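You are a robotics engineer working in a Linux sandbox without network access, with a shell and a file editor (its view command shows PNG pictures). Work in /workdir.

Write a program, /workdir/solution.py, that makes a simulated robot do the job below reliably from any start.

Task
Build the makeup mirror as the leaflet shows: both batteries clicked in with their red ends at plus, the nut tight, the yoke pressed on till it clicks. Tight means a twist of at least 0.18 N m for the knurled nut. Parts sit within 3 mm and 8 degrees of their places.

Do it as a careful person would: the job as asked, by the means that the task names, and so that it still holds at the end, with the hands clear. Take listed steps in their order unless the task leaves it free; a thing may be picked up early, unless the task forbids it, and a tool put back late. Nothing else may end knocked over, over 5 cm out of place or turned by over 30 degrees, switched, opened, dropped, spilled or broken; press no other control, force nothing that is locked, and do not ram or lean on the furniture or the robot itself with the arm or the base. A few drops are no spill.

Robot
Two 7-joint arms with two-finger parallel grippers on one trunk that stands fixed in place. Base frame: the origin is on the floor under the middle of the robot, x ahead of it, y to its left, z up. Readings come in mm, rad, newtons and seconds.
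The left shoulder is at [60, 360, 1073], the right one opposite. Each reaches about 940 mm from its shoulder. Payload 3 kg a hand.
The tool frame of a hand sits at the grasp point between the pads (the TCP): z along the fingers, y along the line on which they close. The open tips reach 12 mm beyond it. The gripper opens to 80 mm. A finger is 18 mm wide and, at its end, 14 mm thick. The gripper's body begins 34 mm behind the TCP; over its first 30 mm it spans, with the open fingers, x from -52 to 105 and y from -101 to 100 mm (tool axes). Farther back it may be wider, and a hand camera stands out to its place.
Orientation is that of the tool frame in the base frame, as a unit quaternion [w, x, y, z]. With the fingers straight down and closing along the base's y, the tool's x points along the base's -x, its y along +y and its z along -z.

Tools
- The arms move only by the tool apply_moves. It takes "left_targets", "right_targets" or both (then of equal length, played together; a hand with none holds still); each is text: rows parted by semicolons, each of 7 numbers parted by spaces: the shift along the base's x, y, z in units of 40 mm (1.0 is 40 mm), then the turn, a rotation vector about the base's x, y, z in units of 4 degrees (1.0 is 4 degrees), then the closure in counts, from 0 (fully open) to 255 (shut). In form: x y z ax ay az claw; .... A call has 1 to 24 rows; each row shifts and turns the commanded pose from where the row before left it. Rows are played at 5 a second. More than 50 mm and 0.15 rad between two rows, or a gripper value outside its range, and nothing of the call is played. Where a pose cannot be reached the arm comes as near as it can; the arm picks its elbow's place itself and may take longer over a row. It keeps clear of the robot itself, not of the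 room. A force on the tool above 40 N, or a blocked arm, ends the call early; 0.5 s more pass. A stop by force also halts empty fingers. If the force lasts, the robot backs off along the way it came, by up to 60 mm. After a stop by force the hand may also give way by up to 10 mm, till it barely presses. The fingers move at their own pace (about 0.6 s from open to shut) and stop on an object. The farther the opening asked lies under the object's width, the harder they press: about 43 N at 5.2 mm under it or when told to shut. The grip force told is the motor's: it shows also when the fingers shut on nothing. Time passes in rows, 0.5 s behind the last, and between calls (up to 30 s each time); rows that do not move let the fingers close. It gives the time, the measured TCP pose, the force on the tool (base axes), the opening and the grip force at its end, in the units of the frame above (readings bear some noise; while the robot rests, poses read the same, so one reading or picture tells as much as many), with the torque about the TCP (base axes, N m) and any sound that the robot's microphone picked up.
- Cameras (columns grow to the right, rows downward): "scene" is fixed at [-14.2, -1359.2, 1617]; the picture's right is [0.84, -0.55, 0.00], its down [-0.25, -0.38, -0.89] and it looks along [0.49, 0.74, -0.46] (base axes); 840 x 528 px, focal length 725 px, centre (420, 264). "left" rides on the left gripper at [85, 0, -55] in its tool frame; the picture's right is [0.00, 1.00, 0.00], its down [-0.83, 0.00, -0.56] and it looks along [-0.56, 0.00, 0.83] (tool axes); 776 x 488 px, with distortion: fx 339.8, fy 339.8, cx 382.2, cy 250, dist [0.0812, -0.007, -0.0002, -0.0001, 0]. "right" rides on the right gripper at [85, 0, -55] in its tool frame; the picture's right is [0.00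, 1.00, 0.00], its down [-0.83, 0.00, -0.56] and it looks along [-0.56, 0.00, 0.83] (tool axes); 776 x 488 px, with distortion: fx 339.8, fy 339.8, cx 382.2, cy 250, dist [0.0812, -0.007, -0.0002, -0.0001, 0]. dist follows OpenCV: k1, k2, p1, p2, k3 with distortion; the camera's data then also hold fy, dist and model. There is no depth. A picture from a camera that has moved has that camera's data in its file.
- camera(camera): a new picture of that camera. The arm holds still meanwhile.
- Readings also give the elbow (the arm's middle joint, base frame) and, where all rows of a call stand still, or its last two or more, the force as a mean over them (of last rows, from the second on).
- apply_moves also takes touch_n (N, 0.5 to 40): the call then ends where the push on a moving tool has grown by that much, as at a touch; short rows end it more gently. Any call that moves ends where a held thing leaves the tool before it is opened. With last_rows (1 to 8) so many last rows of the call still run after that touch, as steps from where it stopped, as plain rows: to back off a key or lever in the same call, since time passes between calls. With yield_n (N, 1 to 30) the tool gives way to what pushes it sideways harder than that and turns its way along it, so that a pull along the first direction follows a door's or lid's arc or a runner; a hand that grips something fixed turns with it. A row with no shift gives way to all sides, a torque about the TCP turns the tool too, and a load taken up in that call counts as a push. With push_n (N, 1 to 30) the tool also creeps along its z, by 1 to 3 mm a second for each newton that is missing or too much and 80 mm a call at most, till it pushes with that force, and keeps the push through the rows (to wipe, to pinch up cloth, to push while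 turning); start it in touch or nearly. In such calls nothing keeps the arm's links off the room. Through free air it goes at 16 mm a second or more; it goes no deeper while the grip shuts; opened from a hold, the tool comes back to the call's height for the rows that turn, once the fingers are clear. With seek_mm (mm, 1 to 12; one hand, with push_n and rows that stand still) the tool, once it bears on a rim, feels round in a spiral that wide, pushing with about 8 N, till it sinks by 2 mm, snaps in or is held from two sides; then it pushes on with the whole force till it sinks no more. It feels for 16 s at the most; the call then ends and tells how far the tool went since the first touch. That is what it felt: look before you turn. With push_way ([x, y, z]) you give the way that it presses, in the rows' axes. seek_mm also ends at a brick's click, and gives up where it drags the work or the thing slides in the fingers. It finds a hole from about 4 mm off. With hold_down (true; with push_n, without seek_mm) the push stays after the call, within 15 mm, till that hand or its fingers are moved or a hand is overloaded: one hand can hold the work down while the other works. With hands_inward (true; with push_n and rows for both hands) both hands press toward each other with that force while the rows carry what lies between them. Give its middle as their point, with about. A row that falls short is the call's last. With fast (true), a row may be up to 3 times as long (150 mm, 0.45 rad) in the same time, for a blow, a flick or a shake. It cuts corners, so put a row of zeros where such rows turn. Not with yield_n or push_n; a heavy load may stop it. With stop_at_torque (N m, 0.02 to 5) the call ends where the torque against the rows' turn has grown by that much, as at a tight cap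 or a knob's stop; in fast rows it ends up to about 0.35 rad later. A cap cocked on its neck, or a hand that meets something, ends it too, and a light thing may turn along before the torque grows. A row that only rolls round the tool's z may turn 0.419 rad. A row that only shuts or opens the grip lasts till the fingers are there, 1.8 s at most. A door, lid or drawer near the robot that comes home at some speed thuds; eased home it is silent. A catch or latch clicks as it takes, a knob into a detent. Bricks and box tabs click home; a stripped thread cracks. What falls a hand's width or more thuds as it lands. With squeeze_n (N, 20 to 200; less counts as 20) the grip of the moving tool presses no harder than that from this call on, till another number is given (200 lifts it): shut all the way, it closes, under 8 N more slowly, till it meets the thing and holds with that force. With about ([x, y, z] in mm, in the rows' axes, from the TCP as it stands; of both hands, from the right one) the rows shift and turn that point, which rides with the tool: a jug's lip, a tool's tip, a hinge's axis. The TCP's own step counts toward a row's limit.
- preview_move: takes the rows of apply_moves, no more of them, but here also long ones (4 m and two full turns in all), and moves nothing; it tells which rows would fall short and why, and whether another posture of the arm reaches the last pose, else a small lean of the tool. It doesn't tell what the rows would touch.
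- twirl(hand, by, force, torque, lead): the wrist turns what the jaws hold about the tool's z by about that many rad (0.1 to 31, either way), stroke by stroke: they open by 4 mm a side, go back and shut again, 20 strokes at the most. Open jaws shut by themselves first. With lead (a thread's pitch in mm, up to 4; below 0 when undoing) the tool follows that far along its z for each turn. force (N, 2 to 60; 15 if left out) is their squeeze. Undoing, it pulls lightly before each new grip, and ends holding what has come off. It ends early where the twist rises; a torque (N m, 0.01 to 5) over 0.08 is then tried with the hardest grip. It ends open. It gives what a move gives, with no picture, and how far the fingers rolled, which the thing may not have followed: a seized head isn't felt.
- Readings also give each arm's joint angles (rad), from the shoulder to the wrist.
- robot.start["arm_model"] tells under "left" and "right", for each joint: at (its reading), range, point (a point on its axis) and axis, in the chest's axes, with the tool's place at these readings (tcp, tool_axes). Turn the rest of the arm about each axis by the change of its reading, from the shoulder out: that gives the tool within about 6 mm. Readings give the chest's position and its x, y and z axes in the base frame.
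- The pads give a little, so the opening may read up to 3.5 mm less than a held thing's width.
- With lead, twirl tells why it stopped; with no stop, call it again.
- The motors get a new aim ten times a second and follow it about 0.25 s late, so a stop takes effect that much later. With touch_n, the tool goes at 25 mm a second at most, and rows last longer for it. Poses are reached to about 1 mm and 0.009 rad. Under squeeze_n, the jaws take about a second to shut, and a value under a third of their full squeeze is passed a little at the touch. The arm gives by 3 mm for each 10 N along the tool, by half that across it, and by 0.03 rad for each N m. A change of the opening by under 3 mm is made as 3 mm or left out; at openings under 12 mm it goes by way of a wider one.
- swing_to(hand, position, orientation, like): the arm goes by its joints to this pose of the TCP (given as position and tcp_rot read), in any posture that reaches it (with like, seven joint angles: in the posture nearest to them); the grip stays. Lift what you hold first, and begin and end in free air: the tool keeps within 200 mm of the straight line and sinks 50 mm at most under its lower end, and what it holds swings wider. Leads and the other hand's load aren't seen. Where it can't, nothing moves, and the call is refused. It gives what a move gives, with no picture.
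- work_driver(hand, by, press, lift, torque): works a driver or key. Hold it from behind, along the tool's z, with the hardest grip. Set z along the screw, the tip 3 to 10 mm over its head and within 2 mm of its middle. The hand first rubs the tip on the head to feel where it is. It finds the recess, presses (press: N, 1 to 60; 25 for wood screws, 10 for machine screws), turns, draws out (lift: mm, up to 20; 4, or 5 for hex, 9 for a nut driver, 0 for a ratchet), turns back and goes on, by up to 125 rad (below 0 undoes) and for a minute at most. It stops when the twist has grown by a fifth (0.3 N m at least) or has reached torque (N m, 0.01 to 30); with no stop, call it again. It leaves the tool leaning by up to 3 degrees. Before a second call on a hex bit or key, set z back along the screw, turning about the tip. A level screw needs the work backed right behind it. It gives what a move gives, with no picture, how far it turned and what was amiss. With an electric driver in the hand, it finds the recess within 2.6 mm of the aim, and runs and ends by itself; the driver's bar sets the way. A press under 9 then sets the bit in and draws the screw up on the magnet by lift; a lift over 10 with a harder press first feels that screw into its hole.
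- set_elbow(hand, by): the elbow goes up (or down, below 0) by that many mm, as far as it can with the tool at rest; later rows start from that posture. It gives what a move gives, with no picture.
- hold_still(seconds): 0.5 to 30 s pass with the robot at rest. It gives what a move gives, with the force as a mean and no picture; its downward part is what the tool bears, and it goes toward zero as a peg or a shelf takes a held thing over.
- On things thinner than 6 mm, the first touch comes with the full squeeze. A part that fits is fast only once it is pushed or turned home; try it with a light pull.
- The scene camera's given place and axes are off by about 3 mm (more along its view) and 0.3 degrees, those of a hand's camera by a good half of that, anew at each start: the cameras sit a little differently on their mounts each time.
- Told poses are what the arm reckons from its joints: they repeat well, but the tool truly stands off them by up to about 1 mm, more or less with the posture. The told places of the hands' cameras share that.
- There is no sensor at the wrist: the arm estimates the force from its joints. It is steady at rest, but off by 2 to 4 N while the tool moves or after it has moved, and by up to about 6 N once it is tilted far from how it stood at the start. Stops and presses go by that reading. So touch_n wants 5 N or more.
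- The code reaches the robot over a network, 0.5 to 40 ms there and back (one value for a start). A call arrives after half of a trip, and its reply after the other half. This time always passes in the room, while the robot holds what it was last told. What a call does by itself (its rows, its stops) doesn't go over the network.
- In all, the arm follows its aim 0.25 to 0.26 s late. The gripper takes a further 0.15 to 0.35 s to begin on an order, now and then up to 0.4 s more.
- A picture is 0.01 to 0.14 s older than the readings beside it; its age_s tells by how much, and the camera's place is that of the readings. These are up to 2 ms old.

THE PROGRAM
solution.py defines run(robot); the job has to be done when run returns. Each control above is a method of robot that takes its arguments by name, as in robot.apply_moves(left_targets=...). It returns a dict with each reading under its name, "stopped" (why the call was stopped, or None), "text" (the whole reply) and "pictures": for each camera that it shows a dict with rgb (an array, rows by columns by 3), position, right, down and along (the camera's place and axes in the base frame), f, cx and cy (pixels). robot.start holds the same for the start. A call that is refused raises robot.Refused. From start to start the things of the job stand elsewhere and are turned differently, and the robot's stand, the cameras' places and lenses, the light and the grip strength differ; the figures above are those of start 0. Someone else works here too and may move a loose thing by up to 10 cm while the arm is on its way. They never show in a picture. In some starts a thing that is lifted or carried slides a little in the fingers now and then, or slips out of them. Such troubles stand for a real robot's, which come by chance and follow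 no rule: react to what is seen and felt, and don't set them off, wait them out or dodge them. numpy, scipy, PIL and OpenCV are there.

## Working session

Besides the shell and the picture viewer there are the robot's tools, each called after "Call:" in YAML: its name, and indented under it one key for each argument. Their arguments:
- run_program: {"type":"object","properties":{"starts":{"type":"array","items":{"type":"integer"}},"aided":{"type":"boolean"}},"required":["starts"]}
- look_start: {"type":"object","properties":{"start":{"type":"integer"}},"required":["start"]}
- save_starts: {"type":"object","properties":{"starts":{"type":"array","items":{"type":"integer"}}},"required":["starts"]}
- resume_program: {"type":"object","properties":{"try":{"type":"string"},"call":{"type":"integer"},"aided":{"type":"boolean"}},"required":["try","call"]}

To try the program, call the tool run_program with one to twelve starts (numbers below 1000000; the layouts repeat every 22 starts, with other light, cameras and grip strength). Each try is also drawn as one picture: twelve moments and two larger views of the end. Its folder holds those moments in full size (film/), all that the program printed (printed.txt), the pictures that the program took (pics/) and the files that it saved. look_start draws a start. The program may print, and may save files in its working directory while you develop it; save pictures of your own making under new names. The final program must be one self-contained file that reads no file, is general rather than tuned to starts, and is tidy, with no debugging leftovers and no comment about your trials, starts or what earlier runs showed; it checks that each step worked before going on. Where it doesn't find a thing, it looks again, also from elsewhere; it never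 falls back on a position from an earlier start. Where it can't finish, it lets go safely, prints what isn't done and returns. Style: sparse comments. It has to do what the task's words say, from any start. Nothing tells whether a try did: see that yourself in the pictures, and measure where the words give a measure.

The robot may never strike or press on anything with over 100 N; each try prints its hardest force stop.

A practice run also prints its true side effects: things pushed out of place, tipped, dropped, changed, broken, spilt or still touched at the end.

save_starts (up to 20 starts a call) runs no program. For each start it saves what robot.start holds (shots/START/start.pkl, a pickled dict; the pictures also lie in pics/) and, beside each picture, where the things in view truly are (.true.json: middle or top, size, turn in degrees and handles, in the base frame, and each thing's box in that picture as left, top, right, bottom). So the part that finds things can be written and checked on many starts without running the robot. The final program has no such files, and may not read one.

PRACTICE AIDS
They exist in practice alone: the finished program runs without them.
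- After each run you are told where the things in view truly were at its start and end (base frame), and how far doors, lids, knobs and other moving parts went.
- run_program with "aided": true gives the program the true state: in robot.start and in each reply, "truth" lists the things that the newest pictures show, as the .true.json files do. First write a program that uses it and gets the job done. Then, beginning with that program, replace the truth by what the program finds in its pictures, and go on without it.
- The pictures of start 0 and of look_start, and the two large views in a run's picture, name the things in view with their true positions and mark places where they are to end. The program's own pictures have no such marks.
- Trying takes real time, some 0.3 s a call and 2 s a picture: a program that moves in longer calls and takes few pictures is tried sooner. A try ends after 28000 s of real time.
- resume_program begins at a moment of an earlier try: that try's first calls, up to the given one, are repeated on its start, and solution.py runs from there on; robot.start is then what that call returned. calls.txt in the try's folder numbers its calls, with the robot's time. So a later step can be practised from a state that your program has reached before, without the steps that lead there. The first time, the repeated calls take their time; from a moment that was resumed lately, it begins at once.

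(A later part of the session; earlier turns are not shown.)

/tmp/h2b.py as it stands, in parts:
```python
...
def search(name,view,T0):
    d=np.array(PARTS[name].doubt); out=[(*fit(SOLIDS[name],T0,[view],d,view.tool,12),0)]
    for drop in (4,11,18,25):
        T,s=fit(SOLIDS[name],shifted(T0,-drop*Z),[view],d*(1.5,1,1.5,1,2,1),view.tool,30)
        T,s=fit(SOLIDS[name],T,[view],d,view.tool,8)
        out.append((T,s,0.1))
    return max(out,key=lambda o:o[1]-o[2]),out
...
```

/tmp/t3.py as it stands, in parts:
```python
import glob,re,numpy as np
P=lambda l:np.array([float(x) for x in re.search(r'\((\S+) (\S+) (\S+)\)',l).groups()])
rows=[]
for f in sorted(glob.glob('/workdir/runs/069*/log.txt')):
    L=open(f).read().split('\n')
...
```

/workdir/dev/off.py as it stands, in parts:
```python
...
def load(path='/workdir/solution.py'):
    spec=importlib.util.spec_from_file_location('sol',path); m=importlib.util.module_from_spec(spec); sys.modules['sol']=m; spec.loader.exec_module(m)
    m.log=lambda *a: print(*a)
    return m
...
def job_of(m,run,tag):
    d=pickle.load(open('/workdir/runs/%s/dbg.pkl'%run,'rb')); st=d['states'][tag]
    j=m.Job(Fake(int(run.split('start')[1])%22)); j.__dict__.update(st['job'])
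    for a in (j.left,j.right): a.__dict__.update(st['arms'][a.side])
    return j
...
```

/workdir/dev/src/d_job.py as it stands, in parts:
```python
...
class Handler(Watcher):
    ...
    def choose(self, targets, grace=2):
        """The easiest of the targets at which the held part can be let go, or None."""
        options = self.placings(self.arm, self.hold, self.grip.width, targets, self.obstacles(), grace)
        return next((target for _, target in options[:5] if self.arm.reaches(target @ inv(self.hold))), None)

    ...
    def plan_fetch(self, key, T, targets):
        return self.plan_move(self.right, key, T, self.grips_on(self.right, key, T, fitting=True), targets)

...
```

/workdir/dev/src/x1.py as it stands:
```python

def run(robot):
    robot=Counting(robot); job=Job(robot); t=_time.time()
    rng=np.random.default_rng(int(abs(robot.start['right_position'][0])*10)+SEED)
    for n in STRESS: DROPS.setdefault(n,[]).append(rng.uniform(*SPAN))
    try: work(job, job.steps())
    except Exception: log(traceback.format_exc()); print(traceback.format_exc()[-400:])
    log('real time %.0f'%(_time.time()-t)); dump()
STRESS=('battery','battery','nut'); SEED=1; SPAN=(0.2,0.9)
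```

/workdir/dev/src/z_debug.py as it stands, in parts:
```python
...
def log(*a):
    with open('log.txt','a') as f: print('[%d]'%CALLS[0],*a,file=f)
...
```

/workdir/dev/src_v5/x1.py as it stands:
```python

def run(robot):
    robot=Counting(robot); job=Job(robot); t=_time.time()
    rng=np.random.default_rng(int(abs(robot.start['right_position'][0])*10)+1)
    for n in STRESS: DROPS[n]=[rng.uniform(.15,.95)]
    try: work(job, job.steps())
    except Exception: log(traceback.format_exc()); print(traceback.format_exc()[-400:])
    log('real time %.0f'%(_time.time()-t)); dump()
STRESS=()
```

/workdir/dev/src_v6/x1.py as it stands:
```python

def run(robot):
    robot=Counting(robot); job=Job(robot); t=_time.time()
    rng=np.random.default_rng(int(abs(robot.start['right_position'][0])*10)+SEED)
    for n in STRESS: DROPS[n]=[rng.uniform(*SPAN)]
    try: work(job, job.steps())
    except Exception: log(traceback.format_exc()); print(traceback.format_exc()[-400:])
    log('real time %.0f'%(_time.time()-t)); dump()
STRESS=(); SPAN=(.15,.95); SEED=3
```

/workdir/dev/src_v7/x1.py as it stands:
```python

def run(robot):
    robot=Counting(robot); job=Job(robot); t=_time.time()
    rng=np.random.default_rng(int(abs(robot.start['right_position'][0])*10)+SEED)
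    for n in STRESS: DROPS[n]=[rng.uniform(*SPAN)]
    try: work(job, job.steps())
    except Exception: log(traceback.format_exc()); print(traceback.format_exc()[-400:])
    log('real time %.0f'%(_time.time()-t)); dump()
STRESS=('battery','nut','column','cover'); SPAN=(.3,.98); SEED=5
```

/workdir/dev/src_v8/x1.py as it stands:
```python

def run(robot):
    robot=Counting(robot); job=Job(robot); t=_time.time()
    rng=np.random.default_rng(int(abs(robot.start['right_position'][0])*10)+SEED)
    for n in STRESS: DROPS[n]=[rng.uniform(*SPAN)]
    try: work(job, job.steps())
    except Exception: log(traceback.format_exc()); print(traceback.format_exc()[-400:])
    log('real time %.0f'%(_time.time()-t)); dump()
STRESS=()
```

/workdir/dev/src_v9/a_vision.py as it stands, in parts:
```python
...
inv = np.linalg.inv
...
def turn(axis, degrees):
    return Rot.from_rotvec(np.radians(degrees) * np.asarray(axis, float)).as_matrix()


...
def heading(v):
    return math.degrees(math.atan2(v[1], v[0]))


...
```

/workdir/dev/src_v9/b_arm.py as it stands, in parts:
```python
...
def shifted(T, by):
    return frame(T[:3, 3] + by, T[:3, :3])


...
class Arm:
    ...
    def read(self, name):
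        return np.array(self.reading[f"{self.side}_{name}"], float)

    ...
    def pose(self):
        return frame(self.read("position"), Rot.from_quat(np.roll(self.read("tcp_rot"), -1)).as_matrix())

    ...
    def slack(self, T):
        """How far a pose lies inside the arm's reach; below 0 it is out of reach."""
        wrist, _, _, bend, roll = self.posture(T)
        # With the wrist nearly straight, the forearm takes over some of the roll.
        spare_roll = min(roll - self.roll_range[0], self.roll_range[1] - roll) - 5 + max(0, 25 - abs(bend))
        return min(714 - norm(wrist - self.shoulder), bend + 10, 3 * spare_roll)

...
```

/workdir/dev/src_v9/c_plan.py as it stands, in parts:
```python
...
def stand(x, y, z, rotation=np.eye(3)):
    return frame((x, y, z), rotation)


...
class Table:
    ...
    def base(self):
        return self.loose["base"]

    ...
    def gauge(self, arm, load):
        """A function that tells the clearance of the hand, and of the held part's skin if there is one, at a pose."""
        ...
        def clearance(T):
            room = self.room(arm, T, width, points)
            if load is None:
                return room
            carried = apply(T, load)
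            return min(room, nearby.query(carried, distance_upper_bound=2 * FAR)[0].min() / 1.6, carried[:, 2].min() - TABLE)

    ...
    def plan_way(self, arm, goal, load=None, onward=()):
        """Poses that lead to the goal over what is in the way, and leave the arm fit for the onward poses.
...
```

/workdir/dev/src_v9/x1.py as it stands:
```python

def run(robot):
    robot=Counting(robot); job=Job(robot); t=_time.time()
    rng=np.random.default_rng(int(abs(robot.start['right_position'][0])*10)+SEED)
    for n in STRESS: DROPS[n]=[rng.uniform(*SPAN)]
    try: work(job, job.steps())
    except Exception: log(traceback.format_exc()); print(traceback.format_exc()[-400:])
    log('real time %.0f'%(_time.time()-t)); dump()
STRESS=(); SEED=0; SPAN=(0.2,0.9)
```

Call:
run_program:
  starts: [143,144,145,146,147,148,149,150,151,152,153]
  aided: true

```text
start 143: the program ran to its end; ended at 821 s after 648 calls; force stops 1, the hardest at 40 N; side effects: none; picture: runs/069_start143/film.png
truly, at the start (base frame, mm): mirror base middle [691.0, -214.0, 794.0], turned -147.0 degrees; battery cover middle [500.0, -159.0, 759.0], turned 17.0 degrees; column middle [675.0, 206.0, 752.0], turned 72.0 degrees; mirror head middle [704.0, -482.0, 813.0], turned -88.0 degrees; battery middle [586.0, 112.0, 755.0], turned -106.0 degrees; battery middle [629.0, 101.0, 755.0], turned 74.0 degrees; knurled nut middle [576.0, 224.0, 746.0], turned -29.0 degrees; yoke middle [542.0, -436.0, 797.0], turned -104.0 degrees; battery rest middle [607.0, 106.0, 746.0], turned -106.0 degrees; yoke rest middle [542.0, -436.0, 752.0], turned -104.0 degrees
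truly, at the end (base frame, mm): mirror base middle [690.0, -213.0, 794.0], turned -149.0 degrees; battery cover middle [690.0, -212.0, 775.0], turned -175.0 degrees; column middle [690.0, -212.0, 807.0], turned -4.0 degrees; mirror head middle [690.0, -213.0, 919.0], turned 31.0 degrees; battery middle [704.0, -236.0, 767.0], turned -149.0 degrees; battery middle [676.0, -189.0, 767.0], turned -149.0 degrees; knurled nut middle [690.0, -213.0, 826.0], turned -65.0 degrees; yoke middle [690.0, -213.0, 880.0], turned -149.0 degrees; yoke rest middle [542.0, -436.0, 752.0], turned -109.0 degrees; mirror rest middle [704.0, -482.0, 779.0], turned -88.0 degrees
the first battery: dropped on purpose
the first battery: dropped on purpose
the first battery: the battery is not on its clips
the first battery: the grip on the battery failed
the first battery: the grip on the battery failed
the first battery: the battery could not be gripped where it was
the second battery: stopped in row 7 (right hand): the force on the tool changed by as much as was asked
the second battery: the grip on the battery failed
the nut: dropped on purpose
The mirror is built.

start 144: the program ran to its end; ended at 573 s after 416 calls; force stops 0; side effects: none; picture: runs/069_start144/film.png
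truly, at the start (base frame, mm): mirror base middle [698.0, -190.0, 794.0], turned -177.0 degrees; battery cover middle [699.0, 260.0, 759.0], turned -5.0 degrees; column middle [637.0, -59.0, 752.0], turned -178.0 degrees; mirror head middle [695.0, -435.0, 813.0], turned -62.0 degrees; battery middle [629.0, 100.0, 755.0], turned -119.0 degrees; battery middle [667.0, 78.0, 755.0], turned 61.0 degrees; knurled nut middle [525.0, 222.0, 746.0], turned 68.0 degrees; yoke middle [525.0, -286.0, 797.0], turned -98.0 degrees; yoke rest middle [525.0, -286.0, 752.0], turned -98.0 degrees; battery rest middle [648.0, 89.0, 746.0], turned -119.0 degrees; mirror rest middle [695.0, -435.0, 779.0], turned -62.0 degrees
truly, at the end (base frame, mm): mirror base middle [766.0, -248.0, 794.0], turned 173.0 degrees; battery cover middle [766.0, -248.0, 775.0], turned -146.0 degrees; column middle [766.0, -248.0, 807.0], turned 143.0 degrees; mirror head middle [765.0, -248.0, 919.0], turned -5.0 degrees; battery middle [763.0, -275.0, 767.0], turned 172.0 degrees; battery middle [769.0, -221.0, 767.0], turned 173.0 degrees; knurled nut middle [766.0, -248.0, 826.0], turned -1.0 degrees; yoke middle [766.0, -248.0, 880.0], turned 176.0 degrees; mirror rest middle [695.0, -435.0, 779.0], turned -62.0 degrees; yoke rest middle [525.0, -286.0, 752.0], turned -104.0 degrees
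the first battery: dropped on purpose
the first battery: the base is not where it was
the first battery: dropped on purpose
the nut: dropped on purpose
The mirror is built.

start 145: the program ran to its end; ended at 663 s after 484 calls; force stops 1, the hardest at 40 N; side effects: none; picture: runs/069_start145/film.png
truly, at the start (base frame, mm): mirror base middle [781.0, -97.0, 794.0], turned -90.0 degrees; battery cover middle [860.0, 74.0, 759.0], turned 101.0 degrees; column middle [631.0, 170.0, 752.0], turned -17.0 degrees; mirror head middle [842.0, -460.0, 813.0], turned -58.0 degrees; battery middle [633.0, 33.0, 755.0], turned -62.0 degrees; battery middle [672.0, 53.0, 755.0], turned 118.0 degrees; knurled nut middle [678.0, 314.0, 746.0], turned -11.0 degrees; yoke middle [627.0, -371.0, 797.0], turned -58.0 degrees; battery rest middle [653.0, 43.0, 746.0], turned -62.0 degrees
truly, at the end (base frame, mm): mirror base middle [786.0, -272.0, 794.0], turned -131.0 degrees; battery cover middle [860.0, 74.0, 759.0], turned 101.0 degrees; column middle [631.0, 170.0, 752.0], turned -17.0 degrees; mirror head middle [842.0, -460.0, 813.0], turned -58.0 degrees; battery middle [998.0, 48.0, 747.0], turned 134.0 degrees; battery middle [765.0, -254.0, 767.0], turned -130.0 degrees; knurled nut middle [678.0, 314.0, 746.0], turned -11.0 degrees; yoke middle [627.0, -371.0, 797.0], turned -58.0 degrees; yoke rest middle [627.0, -371.0, 752.0], turned -58.0 degrees
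the first battery: dropped on purpose
the first battery: dropped on purpose
the second battery: the battery could not be gripped where it was
the second battery: the battery could not be gripped where it was
the second battery: the battery could not be gripped where it was
the second battery: the battery could not be gripped where it was
the second battery: the battery could not be gripped where it was
the second battery: the battery could not be gripped where it was
the second battery: the battery could not be gripped where it was
the second battery: the battery could not be gripped where it was
the second battery: the battery could not be gripped where it was
the second battery: the battery could not be gripped where it was
Not done: the second battery, the cover, the column, the nut, tightening the nut, reading the blade, the yoke, the mirror head, putting the head's rest back

start 146: the program ran to its end; ended at 631 s after 454 calls; force stops 0; side effects: none; picture: runs/069_start146/film.png
truly, at the start (base frame, mm): mirror base middle [772.0, -267.0, 794.0], turned 180.0 degrees; battery cover middle [603.0, -152.0, 759.0], turned -88.0 degrees; column middle [784.0, -86.0, 752.0], turned 49.0 degrees; mirror head middle [831.0, -477.0, 813.0], turned -90.0 degrees; battery middle [693.0, 65.0, 755.0], turned -126.0 degrees; battery middle [729.0, 39.0, 755.0], turned 54.0 degrees; knurled nut middle [562.0, 210.0, 746.0], turned 111.0 degrees; yoke middle [629.0, -481.0, 797.0], turned -60.0 degrees; battery rest middle [711.0, 52.0, 746.0], turned -126.0 degrees; yoke rest middle [629.0, -481.0, 752.0], turned -60.0 degrees; mirror leaflet middle [931.0, 174.0, 873.0], turned -104.0 degrees
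truly, at the end (base frame, mm): mirror base middle [774.0, -267.0, 794.0], turned 159.0 degrees; battery cover middle [775.0, -267.0, 775.0], turned -164.0 degrees; column middle [774.0, -266.0, 807.0], turned 32.0 degrees; mirror head middle [775.0, -267.0, 919.0], turned -20.0 degrees; battery middle [784.0, -242.0, 767.0], turned 160.0 degrees; battery middle [765.0, -292.0, 767.0], turned 158.0 degrees; knurled nut middle [774.0, -267.0, 826.0], turned 29.0 degrees; yoke middle [774.0, -267.0, 880.0], turned -20.0 degrees; yoke rest middle [629.0, -481.0, 752.0], turned -65.0 degrees
the first battery: dropped on purpose
the first battery: dropped on purpose
the column: stopped in row 5 (right hand): the held thing left the tool
the nut: dropped on purpose
the nut: stopped in row 5 (right hand): the held thing left the tool
The mirror is built.

start 147: the program ran to its end; ended at 710 s after 595 calls; force stops 0; side effects: none; picture: runs/069_start147/film.png
truly, at the start (base frame, mm): mirror base middle [641.0, -152.0, 794.0], turned -47.0 degrees; battery cover middle [662.0, 231.0, 759.0], turned -174.0 degrees; column middle [655.0, 125.0, 752.0], turned 28.0 degrees; mirror head middle [774.0, -482.0, 813.0], turned -65.0 degrees; battery middle [530.0, 31.0, 755.0], turned -79.0 degrees; battery middle [573.0, 39.0, 755.0], turned 101.0 degrees; knurled nut middle [535.0, 229.0, 746.0], turned 130.0 degrees; yoke middle [609.0, -336.0, 797.0], turned -109.0 degrees; yoke rest middle [609.0, -336.0, 752.0], turned -109.0 degrees; battery rest middle [552.0, 35.0, 746.0], turned -79.0 degrees
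truly, at the end (base frame, mm): mirror base middle [635.0, -115.0, 794.0], turned -69.0 degrees; battery cover middle [636.0, -116.0, 775.0], turned 58.0 degrees; column middle [635.0, -115.0, 807.0], turned -11.0 degrees; mirror head middle [635.0, -115.0, 919.0], turned -69.0 degrees; battery middle [610.0, -125.0, 767.0], turned -68.0 degrees; battery middle [660.0, -106.0, 767.0], turned -70.0 degrees; knurled nut middle [635.0, -115.0, 826.0], turned 58.0 degrees; yoke middle [635.0, -115.0, 880.0], turned -69.0 degrees; yoke rest middle [609.0, -336.0, 752.0], turned -113.0 degrees
the first battery: dropped on purpose
the first battery: dropped on purpose
the second battery: the grip on the battery failed
the nut: dropped on purpose
The mirror is built.

start 148: the program ran to its end; ended at 898 s after 535 calls; force stops 0; side effects: none; picture: runs/069_start148/film.png
truly, at the start (base frame, mm): mirror base middle [803.0, -191.0, 794.0], turned -25.0 degrees; battery cover middle [805.0, 113.0, 759.0], turned 173.0 degrees; column middle [594.0, -128.0, 752.0], turned 48.0 degrees; mirror head middle [883.0, -429.0, 813.0], turned -120.0 degrees; battery middle [648.0, 1.0, 755.0], turned -81.0 degrees; battery middle [692.0, 8.0, 755.0], turned 99.0 degrees; knurled nut middle [693.0, 162.0, 746.0], turned 55.0 degrees; yoke middle [696.0, -511.0, 797.0], turned -107.0 degrees; battery rest middle [670.0, 5.0, 746.0], turned -81.0 degrees
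truly, at the end (base frame, mm): mirror base middle [793.0, -202.0, 794.0], turned -15.0 degrees; battery cover middle [805.0, 113.0, 759.0], turned 173.0 degrees; column middle [594.0, -128.0, 752.0], turned 48.0 degrees; mirror head middle [883.0, -429.0, 813.0], turned -120.0 degrees; battery middle [802.0, -167.0, 776.0], turned 5.0 degrees; battery middle [791.0, -185.0, 763.0], turned 44.0 degrees; knurled nut middle [693.0, 162.0, 746.0], turned 55.0 degrees; yoke middle [696.0, -511.0, 797.0], turned -107.0 degrees; yoke rest middle [696.0, -511.0, 752.0], turned -107.0 degrees
the first battery: dropped on purpose
the first battery: dropped on purpose
the first battery: the battery is not on its clips
the first battery: the battery was not found
the first battery: the battery was not found
the first battery: the battery was not found
the first battery: the battery was not found
the first battery: the battery was not found
the first battery: the battery was not found
the first battery: the battery was not found
Not done: the first battery, the second battery, the cover, the column, the nut, tightening the nut, reading the blade, the yoke, the mirror head, putting the head's rest back

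start 149: the program ran to its end; ended at 671 s after 501 calls; force stops 0; side effects: none; picture: runs/069_start149/film.png
truly, at the start (base frame, mm): mirror base middle [808.0, -117.0, 794.0], turned -160.0 degrees; battery cover middle [803.0, 77.0, 759.0], turned 129.0 degrees; column middle [684.0, 318.0, 752.0], turned 145.0 degrees; mirror head middle [894.0, -333.0, 813.0], turned -116.0 degrees; battery middle [611.0, 38.0, 755.0], turned -67.0 degrees; battery middle [652.0, 55.0, 755.0], turned 113.0 degrees; knurled nut middle [736.0, 288.0, 746.0], turned 11.0 degrees; yoke middle [615.0, -342.0, 797.0], turned -104.0 degrees; yoke rest middle [615.0, -342.0, 752.0], turned -104.0 degrees; battery rest middle [631.0, 47.0, 746.0], turned -67.0 degrees
truly, at the end (base frame, mm): mirror base middle [730.0, -342.0, 794.0], turned -152.0 degrees; battery cover middle [803.0, 79.0, 759.0], turned 129.0 degrees; column middle [684.0, 318.0, 752.0], turned 145.0 degrees; mirror head middle [894.0, -333.0, 813.0], turned -116.0 degrees; battery middle [910.0, -79.0, 747.0], turned -116.0 degrees; battery middle [717.0, -318.0, 767.0], turned -152.0 degrees; knurled nut middle [736.0, 288.0, 746.0], turned 11.0 degrees; yoke middle [615.0, -342.0, 797.0], turned -104.0 degrees; yoke rest middle [615.0, -342.0, 752.0], turned -104.0 degrees
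the first battery: dropped on purpose
the first battery: dropped on purpose
the second battery: the battery could not be gripped where it was
the second battery: the battery could not be gripped where it was
the second battery: the battery could not be gripped where it was
the second battery: the battery could not be gripped where it was
the second battery: the battery could not be gripped where it was
the second battery: the battery could not be gripped where it was
the second battery: the battery could not be gripped where it was
the second battery: the battery could not be gripped where it was
the second battery: the battery could not be gripped where it was
the second battery: the battery could not be gripped where it was
Not done: the second battery, the cover, the column, the nut, tightening the nut, reading the blade, the yoke, the mirror head, putting the head's rest back

start 150: the program ran to its end; ended at 698 s after 595 calls; force stops 0; side effects: none; picture: runs/069_start150/film.png
truly, at the start (base frame, mm): mirror base middle [715.0, -262.0, 794.0], turned -121.0 degrees; battery cover middle [728.0, 106.0, 759.0], turned 170.0 degrees; column middle [622.0, 82.0, 752.0], turned 12.0 degrees; mirror head middle [841.0, -520.0, 813.0], turned -79.0 degrees; battery middle [679.0, -38.0, 755.0], turned -126.0 degrees; battery middle [715.0, -64.0, 755.0], turned 54.0 degrees; knurled nut middle [621.0, 222.0, 746.0], turned 83.0 degrees; yoke middle [667.0, -481.0, 797.0], turned -88.0 degrees; battery rest middle [697.0, -51.0, 746.0], turned -126.0 degrees; yoke rest middle [667.0, -481.0, 752.0], turned -88.0 degrees
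truly, at the end (base frame, mm): mirror base middle [718.0, -260.0, 794.0], turned -128.0 degrees; battery cover middle [719.0, -260.0, 775.0], turned 42.0 degrees; column middle [718.0, -260.0, 807.0], turned 3.0 degrees; mirror head middle [718.0, -261.0, 919.0], turned -127.0 degrees; battery middle [697.0, -244.0, 767.0], turned -127.0 degrees; battery middle [740.0, -277.0, 767.0], turned -128.0 degrees; knurled nut middle [718.0, -260.0, 826.0], turned -139.0 degrees; yoke middle [718.0, -260.0, 880.0], turned -127.0 degrees; yoke rest middle [667.0, -482.0, 752.0], turned -89.0 degrees
the first battery: dropped on purpose
the first battery: dropped on purpose
the first battery: the battery is not where it was
the first battery: the battery is not where it was
the first battery: the battery is not where it was
the nut: dropped on purpose
The mirror is built.

start 151: the program ran to its end; ended at 578 s after 429 calls; force stops 1, the hardest at 41 N; side effects: none; picture: runs/069_start151/film.png
truly, at the start (base frame, mm): mirror base middle [777.0, -179.0, 794.0], turned -93.0 degrees; battery cover middle [776.0, 5.0, 759.0], turned -39.0 degrees; column middle [749.0, 159.0, 752.0], turned -171.0 degrees; mirror head middle [775.0, -379.0, 813.0], turned -102.0 degrees; battery middle [590.0, 42.0, 755.0], turned -63.0 degrees; battery middle [629.0, 62.0, 755.0], turned 117.0 degrees; knurled nut middle [670.0, 221.0, 746.0], turned -30.0 degrees; yoke middle [573.0, -418.0, 797.0], turned -90.0 degrees; battery rest middle [609.0, 52.0, 746.0], turned -63.0 degrees; yoke rest middle [573.0, -418.0, 752.0], turned -90.0 degrees
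truly, at the end (base frame, mm): mirror base middle [758.0, -179.0, 794.0], turned -99.0 degrees; battery cover middle [757.0, -178.0, 775.0], turned -33.0 degrees; column middle [758.0, -179.0, 807.0], turned 78.0 degrees; mirror head middle [758.0, -180.0, 919.0], turned -100.0 degrees; battery middle [785.0, -183.0, 767.0], turned -100.0 degrees; battery middle [731.0, -175.0, 767.0], turned -99.0 degrees; knurled nut middle [758.0, -179.0, 826.0], turned -98.0 degrees; yoke middle [758.0, -179.0, 880.0], turned -100.0 degrees; yoke rest middle [573.0, -417.0, 752.0], turned -87.0 degrees
the first battery: dropped on purpose
the first battery: dropped on purpose
the nut: dropped on purpose
The mirror is built.

start 152: the program ran to its end; ended at 589 s after 435 calls; force stops 0; side effects: none; picture: runs/069_start152/film.png
truly, at the start (base frame, mm): mirror base middle [704.0, -151.0, 794.0], turned -80.0 degrees; battery cover middle [631.0, 263.0, 759.0], turned -31.0 degrees; column middle [730.0, 2.0, 752.0], turned -144.0 degrees; mirror head middle [816.0, -497.0, 813.0], turned -88.0 degrees; battery middle [608.0, 49.0, 755.0], turned -112.0 degrees; battery middle [649.0, 32.0, 755.0], turned 68.0 degrees; knurled nut middle [779.0, 102.0, 746.0], turned -126.0 degrees; yoke middle [651.0, -500.0, 797.0], turned -59.0 degrees; battery rest middle [628.0, 41.0, 746.0], turned -112.0 degrees; yoke rest middle [651.0, -500.0, 752.0], turned -59.0 degrees
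truly, at the end (base frame, mm): mirror base middle [706.0, -151.0, 794.0], turned -97.0 degrees; battery cover middle [706.0, -152.0, 775.0], turned -41.0 degrees; column middle [706.0, -151.0, 807.0], turned -165.0 degrees; mirror head middle [706.0, -151.0, 919.0], turned -96.0 degrees; battery middle [733.0, -154.0, 767.0], turned -96.0 degrees; battery middle [679.0, -148.0, 767.0], turned -96.0 degrees; knurled nut middle [706.0, -151.0, 826.0], turned 102.0 degrees; yoke middle [706.0, -151.0, 880.0], turned -95.0 degrees; yoke rest middle [651.0, -499.0, 752.0], turned -63.0 degrees
the first battery: dropped on purpose
the first battery: dropped on purpose
the nut: dropped on purpose
The mirror is built.

start 153: the program ran to its end; ended at 694 s after 539 calls; force stops 0; side effects: none; picture: runs/069_start153/film.png
truly, at the start (base frame, mm): mirror base middle [733.0, -159.0, 794.0], turned 57.0 degrees; battery cover middle [718.0, 243.0, 759.0], turned 43.0 degrees; column middle [535.0, 231.0, 752.0], turned 47.0 degrees; mirror head middle [750.0, -467.0, 813.0], turned -80.0 degrees; battery middle [671.0, 82.0, 755.0], turned -105.0 degrees; battery middle [714.0, 70.0, 755.0], turned 75.0 degrees; knurled nut middle [546.0, 159.0, 746.0], turned -25.0 degrees; yoke middle [618.0, -383.0, 797.0], turned -73.0 degrees; yoke rest middle [618.0, -383.0, 752.0], turned -73.0 degrees; battery rest middle [693.0, 76.0, 746.0], turned -105.0 degrees; mirror rest middle [750.0, -467.0, 779.0], turned -80.0 degrees
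truly, at the end (base frame, mm): mirror base middle [733.0, -158.0, 794.0], turned 48.0 degrees; battery cover middle [733.0, -158.0, 775.0], turned -74.0 degrees; column middle [734.0, -158.0, 807.0], turned 6.0 degrees; mirror head middle [733.0, -159.0, 919.0], turned 48.0 degrees; battery middle [754.0, -176.0, 767.0], turned 49.0 degrees; battery middle [713.0, -140.0, 767.0], turned 48.0 degrees; knurled nut middle [733.0, -158.0, 826.0], turned -119.0 degrees; yoke middle [733.0, -158.0, 880.0], turned -132.0 degrees; yoke rest middle [618.0, -382.0, 752.0], turned -80.0 degrees; mirror rest middle [750.0, -467.0, 779.0], turned -80.0 degrees
the first battery: dropped on purpose
the first battery: dropped on purpose
the nut: dropped on purpose
the nut: the nut is upside down
the nut: the nut is not where it was
The mirror is built.
```

```bash
cd /workdir && tail -3 dev/src/x1.py
for s in 145 148 149; do echo "== $s"; grep -E "DROPPED|note batt|TROUBLE|shove|sightings batt|confirm|level|relay|plan " runs/069_start$s/log.txt | head -32 | cut -c1-190; done
```

```text
    except Exception: log(traceback.format_exc()); print(traceback.format_exc()[-400:])
    log('real time %.0f'%(_time.time()-t)); dump()
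STRESS=('battery','battery','nut'); SEED=1; SPAN=(0.2,0.9)
== 145
[8] sightings battery 0.73 (633.2 31.7 754.3) z1.00 0.67 (672.9 51.6 754.0) z1.00 0.15 (657.8 23.6 755.2) z1.00
[8] note battery 1 (633.2 31.7 754.3) -61.9 err (0.2 -1.3 -0.7) yaw 0.1
[8] note battery 2 (672.9 51.6 754.0) 118.3 err (0.9 -1.4 -1.0) yaw 0.3
[13] plan right base 1.3 w 11.8 yaw 15 tilt 0 yaw 10 tilt 0
[42] plan right battery 1 8.6 w 49.5 yaw 28 tilt 0 yaw -6 tilt 5
[44] plan right battery 2 8.9 w 49.5 yaw 28 tilt 0 yaw 174 tilt 5
[60] DROPPED battery (769.3 -121.2 868.3)
[60] TROUBLE the first battery dropped on purpose
[73] sightings battery 0.69 (672.6 46.0 762.9) z1.00 0.61 (672.1 39.4 771.0) z1.00 0.46 (998.3 46.4 745.5) z-0.51 0.44 (997.6 46.0 746.6) z1.00
[76] confirm 0.66 0.68
[76] note battery 1 (999.3 47.3 747.6) 135.8 err (1.3 -0.7 0.6) yaw 1.8
[78] plan right battery 2 8.9 w 49.5 yaw 28 tilt 0 yaw 174 tilt 5
[94] DROPPED battery (713.4 -113.9 879.7)
[94] TROUBLE the first battery dropped on purpose
[108] sightings battery 0.84 (640.8 -181.4 747.1) z1.00 0.52 (640.8 -181.4 747.2) z0.97 0.52 (640.8 -181.4 747.2) z0.70 0.52 (640.8 -181.4 747.2) z-0.10
[111] confirm 0.84 0.84
[111] note battery 2 (640.8 -181.5 747.0) -129.4 err (0.8 0.5 0.0) yaw -0.4
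[113] plan right battery 2 6.2 w 49.5 yaw 141 tilt 0 yaw 174 tilt 5
[137] level 0.80 (0.0 -0.3 1.5 0.0 3.5 1.6)
[143] note battery 2 (715.6 -114.9 767.9) -95.2 err (0.6 1.1 0.9) yaw -1.2
[143] shoves [(35, 'base', '(-25.0 43.3)'), (35, 'base', '(-8.7 49.2)'), (35, 'base', '(-38.3 32.1)'), (35, 'base', '(25.0 -43.3)')]
[145] shove base (785.3 -193.3 761.5) (-25.0 43.3 0.0)
[153] TROUBLE the second battery the battery could not be gripped where it was
[169] confirm 0.60 0.60
[175] sightings battery 0.59 (999.1 47.0 747.4) z1.00 0.53 (989.7 42.5 755.1) z1.00 0.48 (980.3 37.6 763.0) z1.00 0.43 (970.7 32.7 771.0) z1.00
[178] confirm 0.81 0.81
[178] note battery 1 (999.0 46.8 747.3) 134.0 err (1.0 -1.2 0.3) yaw 0.0
[178] shoves [(35, 'base', '(-8.7 49.2)'), (35, 'base', '(-38.3 32.1)'), (35, 'base', '(45.0 -77.9)'), (35, 'base', '(25.0 -43.3)')]
[180] shove base (739.4 -176.8 757.0) (-8.7 49.2 0.0)
[188] TROUBLE the second battery the battery could not be gripped where it was
[203] confirm 0.59 0.59
[209] sightings battery 0.62 (998.9 47.0 746.5) z1.00 0.58 (997.3 46.8 747.4) z1.00 0.58 (988.1 44.2 754.7) z1.00 0.53 (977.5 41.5 762.9) z1.00
== 148
[8] sightings battery 0.72 (647.9 0.9 753.3) z1.00 0.69 (691.4 7.8 753.6) z1.00 0.12 (663.0 21.0 755.6) z1.00
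[8] note battery 1 (647.9 0.9 753.3) -80.6 err (-0.1 -0.1 -1.7) yaw 0.4
[8] note battery 2 (691.4 7.8 753.6) 98.8 err (-0.6 -0.2 -1.4) yaw -0.2
[16] plan right base 1.1 w 11.8 yaw 80 tilt 0 yaw 90 tilt 0
[47] plan right battery 1 9.3 w 49.5 yaw 9 tilt 0 yaw 75 tilt 5
[49] plan right battery 2 9.0 w 49.5 yaw -171 tilt 0 yaw 75 tilt 5
[65] DROPPED battery (735.6 -65.6 789.1)
[65] TROUBLE the first battery dropped on purpose
[79] sightings battery 0.77 (711.8 -25.4 753.8) z1.00 0.64 (712.1 -25.2 752.9) z0.89 0.63 (712.1 -25.2 752.8) z0.34 0.63 (712.1 -25.2 752.8) z-0.67
[82] confirm 0.77 0.78
[82] note battery 2 (711.9 -25.2 753.7) 78.9 err (-0.1 -1.2 -1.3) yaw -0.1
[84] plan right battery 1 9.3 w 49.5 yaw 9 tilt 0 yaw 75 tilt 5
[86] plan right battery 2 9.0 w 49.5 yaw 169 tilt 0 yaw 75 tilt 5
[102] DROPPED battery (800.9 -176.0 869.7)
[102] TROUBLE the first battery dropped on purpose
[115] sightings battery 0.61 (791.5 -186.7 762.0) z1.00 0.57 (791.6 -186.7 761.7) z1.00 0.57 (791.6 -186.7 761.7) z0.17 0.57 (791.6 -186.7 761.7) z0.84
[118] confirm 0.66 0.67
[118] note battery 2 (791.7 -186.7 761.7) 43.5 err (-0.3 -0.7 -1.3) yaw -0.5
[120] plan right battery 1 9.3 w 49.5 yaw 9 tilt 0 yaw 75 tilt 5
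[147] level 0.27 (-2.0 -0.6 -2.7 -0.0 -0.3 0.1)
[147] TROUBLE the first battery the battery is not on its clips
[159] sightings battery 0.59 (801.1 -167.5 774.6) z0.14 0.59 (801.1 -167.5 774.6) z-0.64 0.59 (801.1 -167.5 774.6) z-0.95 0.58 (801.1 -167.5 774.6) z-0.98
[162] sightings battery 0.58 (801.2 -167.4 774.5) z-0.91 0.58 (801.2 -167.5 774.6) z-0.05 0.58 (801.1 -167.5 774.6) z-0.97 0.58 (801.2 -167.5 774.6) z-0.92
[172] sightings battery 0.60 (801.2 -167.8 774.5) z-0.92 0.59 (801.2 -167.8 774.5) z-0.97 0.59 (801.2 -167.8 774.5) z-0.26 0.59 (801.2 -167.8 774.5) z-0.98
[175] sightings battery 0.58 (802.1 -167.4 775.3) z-0.86 0.58 (802.1 -167.4 775.4) z0.19 0.58 (802.1 -167.4 775.4) z-0.56 0.58 (802.1 -167.4 775.4) z-0.68
[185] sightings battery 0.34 (785.7 -192.8 770.9) z1.00 0.08 (784.0 -190.7 762.9) z1.00 0.01 (801.9 -223.4 763.4) z0.89 0.01 (803.2 -233.9 761.0) z-0.89
[188] sightings battery 0.18 (784.3 -191.3 771.2) z1.00 0.15 (797.5 -185.9 784.4) z0.05 0.15 (797.7 -185.8 784.4) z-0.99 0.14 (797.6 -185.9 784.4) z0.04
[195] sightings battery 
[195] sightings battery 
[195] TROUBLE the first battery the battery was not found
[209] sightings battery 0.59 (801.5 -167.7 775.0) z0.89 0.58 (801.5 -167.7 775.0) z-0.61 0.58 (801.4 -167.7 775.1) z-0.23 0.58 (801.5 -167.7 775.0) z-0.03
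[216] sightings battery 0.52 (801.7 -167.1 774.8) z-0.08 0.52 (801.7 -167.2 775.0) z0.98 0.52 (801.6 -167.3 775.1) z0.38 0.52 (801.6 -167.4 775.1) z0.81
== 149
[8] sightings battery 0.74 (610.4 37.7 754.6) z1.00 0.68 (651.6 54.0 754.5) z1.00 0.09 (619.5 61.9 755.4) z1.00
[8] note battery 1 (610.4 37.7 754.6) -67.7 err (-0.6 -0.3 -0.4) yaw -0.7
[8] note battery 2 (651.6 54.0 754.5) 111.9 err (-0.4 -1.0 -0.5) yaw -1.1
[13] plan right base 2.5 w 11.8 yaw 20 tilt 0 yaw 20 tilt 0
[42] plan right battery 1 9.0 w 49.5 yaw 22 tilt 0 yaw -70 tilt 5
[44] plan right battery 2 9.0 w 49.5 yaw 22 tilt 0 yaw 110 tilt 5
[60] DROPPED battery (746.4 -54.4 820.4)
[60] TROUBLE the first battery dropped on purpose
[73] sightings battery 0.71 (723.1 -36.4 746.8) z1.00 0.43 (723.5 -36.3 746.2) z-0.56 0.43 (723.5 -36.3 746.3) z0.96 0.43 (723.5 -36.3 746.2) z0.56
[76] confirm 0.67 0.68
[76] note battery 2 (724.3 -36.4 746.9) 164.2 err (1.3 -0.4 -0.1) yaw 0.2
[78] plan right battery 1 9.2 w 49.5 yaw 22 tilt 0 yaw -70 tilt 5
[80] plan right battery 2 17.8 w 49.5 yaw 74 tilt 0 yaw 110 tilt 5
[96] DROPPED battery (791.3 -138.1 895.3)
[96] TROUBLE the first battery dropped on purpose
[109] sightings battery 0.72 (909.9 -78.6 746.2) z1.00 0.61 (909.9 -78.8 746.1) z0.29 0.61 (910.0 -78.7 746.0) z-0.67 0.61 (910.1 -78.5 746.0) z-0.16
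[112] confirm 0.75 0.75
[112] note battery 1 (910.5 -78.2 746.9) -115.3 err (0.5 0.8 -0.1) yaw 0.7
[114] plan right battery 2 17.7 w 49.5 yaw 74 tilt 0 yaw 110 tilt 5
[138] level 0.83 (-0.2 -0.4 1.5 0.0 -1.0 -0.4)
[144] note battery 2 (779.5 -92.1 768.8) -160.5 err (1.5 -1.1 1.8) yaw -0.5
[144] shoves [(41, 'base', '(22.6 -128.0)'), (42, 'base', '(-22.6 -128.0)'), (43, 'base', '(-45.0 77.9)'), (45, 'base', '(-68.9 57.9)')]
[146] shove base (772.5 -30.9 757.0) (22.6 -128.0 0.0)
[156] TROUBLE the second battery the battery could not be gripped where it was
[171] confirm 0.58 0.57
[180] sightings battery 0.66 (909.6 -78.8 746.5) z1.00 0.61 (909.7 -78.8 746.2) z0.99 0.60 (909.7 -78.9 746.3) z0.68 0.60 (909.8 -78.8 746.1) z0.99
[183] confirm 0.76 0.75
[183] note battery 1 (910.2 -79.0 746.9) -116.2 err (0.2 -0.0 -0.1) yaw -0.2
[183] shoves [(47, 'base', '(-8.7 49.2)'), (50, 'base', '(-15.6 88.6)'), (51, 'base', '(-22.6 128.0)')]
[185] shove base (821.2 -312.3 757.0) (-8.7 49.2 0.0)
[193] TROUBLE the second battery the battery could not be gripped where it was
[208] confirm 0.63 0.68
```

```bash
cd /workdir && sed -i "s#runs/0\[3-6\]\*#runs/069*#; s#if nat: print#if 1: print#" /tmp/t3.py && python3 /tmp/t3.py
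```

```text
naturalTraceback (most recent call last):
  File "/tmp/t3.py", line 22, in <module>
    print(len(d),np.round(np.percentile(d,[25,50,75,90,100])),sum(r[0]==nat and r[3] is None for r in rows))
                          ~~~~~~~~~~~~~^^^^^^^^^^^^^^^^^^^^^
    return _quantile_unchecked(
        a, q, axis, out, overwrite_input, method, keepdims, weights)
    return _ureduce(a,
                    func=_quantile_ureduce_func,
    ...<5 lines>...
                    overwrite_input=overwrite_input,
                    method=method)
    r = func(a, **kwargs)
    result = _quantile(arr,
                       quantiles=q,
    ...<2 lines>...
                       out=out,
                       weights=wgt)
    slices_having_nans = np.isnan(arr[-1, ...])
                                  ~~~^^^^^^^^^
IndexError: index -1 is out of bounds for axis 0 with size 0
```

```bash
cd /workdir && sed -i 's/    print(len(d),/    d and print(len(d),/' /tmp/t3.py && cp /tmp/t3.py dev/rolls.py && sed -i "s#'/workdir/runs/069\*/log.txt'#'/workdir/runs/%s*/log.txt'%sys.argv[1]#; s/^import glob,re/import sys,glob,re/" dev/rolls.py && python3 dev/rolls.py 069; grep -h -A0 -E "\] way " runs/069_start14[35-9]/log.txt | awk 'NF>9' | head -0; for s in 145 148 149; do grep -B3 "DROPPED battery" runs/069_start$s/log.txt | grep " way " | cut -c1-200; done
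```

```text
natural
forced
069_start143   at [ 669. -131.  850.] went [0. 0. 0.] ends (array([-4., 58.]), 748)
069_start143   at [ 705. -239.  827.] went [0. 0. 0.] ends (array([ 3., -9.]), 761)
069_start144   at [ 695. -163.  880.] went [0. 0. 0.] ends (array([ -2., -17.]), 747)
069_start144   at [ 754. -218.  881.] went [0. 0. 0.] ends (array([-56.,  35.]), 747)
069_start145   at [ 769. -121.  868.] went [0. 0. 0.] ends (array([230., 168.]), 748)
069_start145   at [ 713. -114.  880.] went [0. 0. 0.] ends (array([-73., -68.]), 747)
069_start146   at [ 742. -156.  821.] went [0. 0. 0.] ends (array([19.,  4.]), 747)
069_start146   at [ 770. -240.  824.] went [0. 0. 0.] ends (array([ 1., -1.]), 772)
069_start147   at [617. -67. 895.] went [0. 0. 0.] ends (array([-43.,  30.]), 747)
069_start147   at [ 651. -106.  870.] went [0. 0. 0.] ends (array([-3.,  7.]), 769)
069_start148   at [736. -66. 789.] went [0. 0. 0.] ends (array([-24.,  40.]), 754)
069_start148   at [ 801. -176.  870.] went [0. 0. 0.] ends (array([ -9., -11.]), 762)
069_start149   at [746. -54. 820.] went [0. 0. 0.] ends (array([-22.,  18.]), 747)
069_start149   at [ 791. -138.  895.] went [0. 0. 0.] ends (array([119.,  60.]), 747)
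069_start150   at [ 739. -277.  895.] went [0. 0. 0.] ends (array([-4., 40.]), 762)
069_start150   at [ 723. -133.  820.] went [0. 0. 0.] ends (array([ 41., -53.]), 747)
069_start151   at [706. -92. 866.] went [0. 0. 0.] ends (array([-38.,  62.]), 747)
069_start151   at [ 734. -117.  896.] went [0. 0. 0.] ends (array([-20.,  57.]), 747)
069_start152   at [ 716. -122.  895.] went [0. 0. 0.] ends (array([-23.,  69.]), 747)
069_start152   at [ 732. -144.  847.] went [0. 0. 0.] ends (array([139.,   5.]), 747)
069_start153   at [ 756. -173.  895.] went [0. 0. 0.] ends (array([-224.,  299.]), 753)
069_start153   at [678. -69. 849.] went [0. 0. 0.] ends (array([-45.,  70.]), 747)
22 [ 22.  59.  81. 139. 374.] 0
[58] way False False 0 17 [790. 805. 865. 895. 895.]
[92] way False False 0 17 [790. 790. 790. 790. 790. 820. 820. 820. 835. 880. 880.]
[63] way False False 0 18 [790. 790. 790. 790. 790. 820. 820. 850. 880.]
[100] way False False 0 18 [790. 790. 790. 820. 820. 820. 880. 880.]
[58] way False False 0 17 [790. 790. 790. 790. 805. 820. 880. 880.]
[94] way False False 0 17 [790. 790. 790. 805. 835. 895. 895. 895.]
```

```bash
cd /workdir && echo tries $(ls -d runs/0[3-6]*/printed.txt | wc -l); cat runs/0[3-6]*/printed.txt | grep -E "not where it was|left the tool|slipped out|slid in" | sed -E 's/stopped in row [0-9]+ \((left|right) hand\)//' | sort | uniq -c | sort -rn; python3 - <<'E'
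import glob,re
for f in sorted(glob.glob('/workdir/runs/0[3-6]*/log.txt')):
    L=open(f).read().split('\n')
    for i,l in enumerate(L):
        if 'TROUBLE' in l and 'battery the base is not where' in l:
            b0=next(x for x in L[i-2::-1] if re.search(r'(measure|turn) \S+ base',x)); b1=next((x for x in L[i:] if re.search(r'turn \S+ base',x)),'')
            mv=[x for x in L[:i] if ' mv ' in x][-2:]
            P=lambda l:re.search(r'\((\S+ \S+ \S+)\)',l)[1] if l else ''
            print(f.split('/')[-2],l.split('TROUBLE')[1][:20],'base',P(b0),'->',P(b1),'hand',P(mv[0]),'->',P(mv[1]))
E
```

```text
tries 197
     10 the mirror head: the base is not where it was
     10 clearing the hand: the base is not where it was
      8 the nut: : the held thing left the tool; the comma
      8 the first battery: : the held thing left the tool; the comma
      8 the cover: : the held thing left the tool; the comma
      7 the yoke: the yoke is not where it was
      7 the mirror head: the head is not where it was
      7 the first battery: the base is not where it was
      6 the nut: the nut is not where it was
      6 the column: the column is not where it was
      5 the yoke: : the held thing left the tool; the comma
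      5 the mirror head: : the held thing left the tool; the comma
      5 the first battery: the battery is not where it was
      5 the cover: the cover is not where it was
      5 readying the base: the base is not where it was
      4 the second battery: the battery is not where it was
      4 the second battery: : the held thing left the tool; the comma
      4 the second battery: : the held thing left the tool; the comm
      4 the second battery: : the held thing left the tool
      4 the mirror head: the head rest is not where it was
      3 the column: : the held thing left the tool; the comma
      2 the second battery: the base is not where it was
      2 the nut: : the held thing left the tool; the comman
      2 the nut: : the held thing left the tool
      2 the first battery: : the held thing left the tool; the comm
      2 the first battery: : the held thing left the tool
      2 the cover: : the held thing left the tool; the comm
      2 the column: : the held thing left the tool
      1 the yoke: the base is not where it was
      1 the nut: : the held thing left the tool; the comm
      1 the mirror head: the head slid in the fingers
      1 the cover: the cover slid in the fingers
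      1 the column: : the held thing left the tool; the comm
      1 readying the base: the base slid in the fingers
032_start0  the first battery t base 768.9 -129.8 740.3 -> 770.8 -180.8 740.0 hand 691.9 2.5 788.4 -> 770.1 -157.1 816.0
032_start17  the first battery t base 789.7 -116.2 739.2 -> 778.1 -118.0 739.4 hand 779.7 -89.6 801.0 -> 780.1 -89.0 851.2
034_start0  the first battery t base 769.7 -131.4 740.3 -> 752.1 -222.3 739.9 hand 693.7 0.9 788.6 -> 767.9 -104.4 814.8
040_start34  the first battery t base 697.0 -190.1 739.9 -> 661.3 -260.9 740.0 hand 627.1 102.2 786.6 -> 696.2 -162.2 813.7
044_start69  the second battery  base 655.2 -148.5 740.2 -> 655.0 -133.4 740.8 hand 627.0 -142.9 801.5 -> 626.9 -142.1 851.3
044_start74  the first battery t base 691.0 -199.1 739.5 -> 702.9 -196.6 739.7 hand 694.8 -169.8 801.9 -> 695.1 -170.0 851.7
044_start76  the second battery  base 738.9 -209.2 739.0 -> 703.0 -205.7 739.9 hand 759.0 -243.8 787.5 -> 759.1 -243.5 837.9
064_start77  the first battery t base 691.2 -214.4 740.2 -> 673.1 -141.7 740.2 hand 628.8 100.7 787.6 -> 707.1 -238.4 813.2
069_start144  the first battery t base 696.4 -190.2 740.1 -> 764.1 -249.6 739.8 hand 663.2 -249.3 967.1 -> 666.4 -198.4 881.9
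```

```bash
cd /workdir && cat > /tmp/t4.py <<'E'
import sys,glob; sys.path.insert(0,'/workdir/dev')
import off, numpy as np, time
m=off.load(); m.log=lambda *a:None
from scipy.spatial.transform import Rotation as Rot
def setpose(arm,T):
    arm.reading=dict(arm.reading); arm.reading['right_position']=T[:3,3]; arm.reading['right_tcp_rot']=np.roll(Rot.from_matrix(T[:3,:3]).as_quat(),1); arm.reading['right_grip_width']=49.5
res={}
for d in sorted(glob.glob('runs/06[89]_start*')):
  run=d.split('/')[-1]
  for aside in (0,25,45):
    j=off.job_of(m,run,'readying the base'); j.arm=arm=j.right; j.mishaps=[]
    arm.misses=lambda p:[]; arm.reaches=lambda *a,**k:True
    slots=[m.stand(0,y,27) for y in (-27,27)]; keys=list(m.BATTERIES); out=[]
    for n in range(2):
        seats=[m.shifted(s,11*m.Z)@sp for s in slots for sp in m.ROLLED]; targets=[j.base@s for s in seats]
        (_,grip),key=min(((j.plan_fetch(k,j.loose[k],targets),k) for k in keys),key=lambda o:o[0].cost)
        if grip is None: break
        P=j.loose.pop(key)@grip.pose; keys.remove(key); j.held,j.grip,j.hold=key,grip,m.inv(grip.pose); setpose(arm,m.shifted(P,25*m.Z))
        target=j.choose(targets); pose=target@m.inv(j.hold); clearance=j.gauge(arm,j.load)
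        spots=[m.shifted(pose,27*m.Z+aside*m.turn(m.Z,m.heading(pose[:,0])+a)@m.X) for a in (180,135,-135,90,-90)]
        goal=max(spots,key=lambda T:min(clearance(T),arm.slack(T)+10,20))
        poses=j.plan_way(arm,goal,j.load); z=np.array([T[2,3] for T in poses])
        out.append((len(z),(z>842).sum(),z.max()))
        y=round((m.inv(j.base)@target)[1,3]); slots=[s for s in slots if round(s[1,3])!=y]; j.fitted.append(('battery',m.stand(0,y,27))); j.held=None; setpose(arm,m.shifted(pose,60*m.Z))
    res.setdefault(aside,[]).extend(out)
for a,r in res.items():
    r=np.array(r); print(a,len(r),'rows %.1f high rows %.1f carries high %.2f'%(r[:,0].mean(),r[:,1].mean(),(r[:,2]>842).mean()),np.unique(r[:,2].round(-1),return_counts=True))
E
time python3 /tmp/t4.py
```

```text
0 44 rows 21.4 high rows 7.7 carries high 1.00 (array([880., 900.]), array([21, 23]))
25 44 rows 18.4 high rows 3.2 carries high 0.45 (array([820., 840., 860., 880., 900.]), array([20,  4,  1,  1, 18]))
45 44 rows 18.2 high rows 2.6 carries high 0.41 (array([810., 820., 840., 860., 880., 900.]), array([ 2, 20,  4,  1,  2, 15]))
real	0m59.908s
user	0m59.751s
sys	0m0.197s
```

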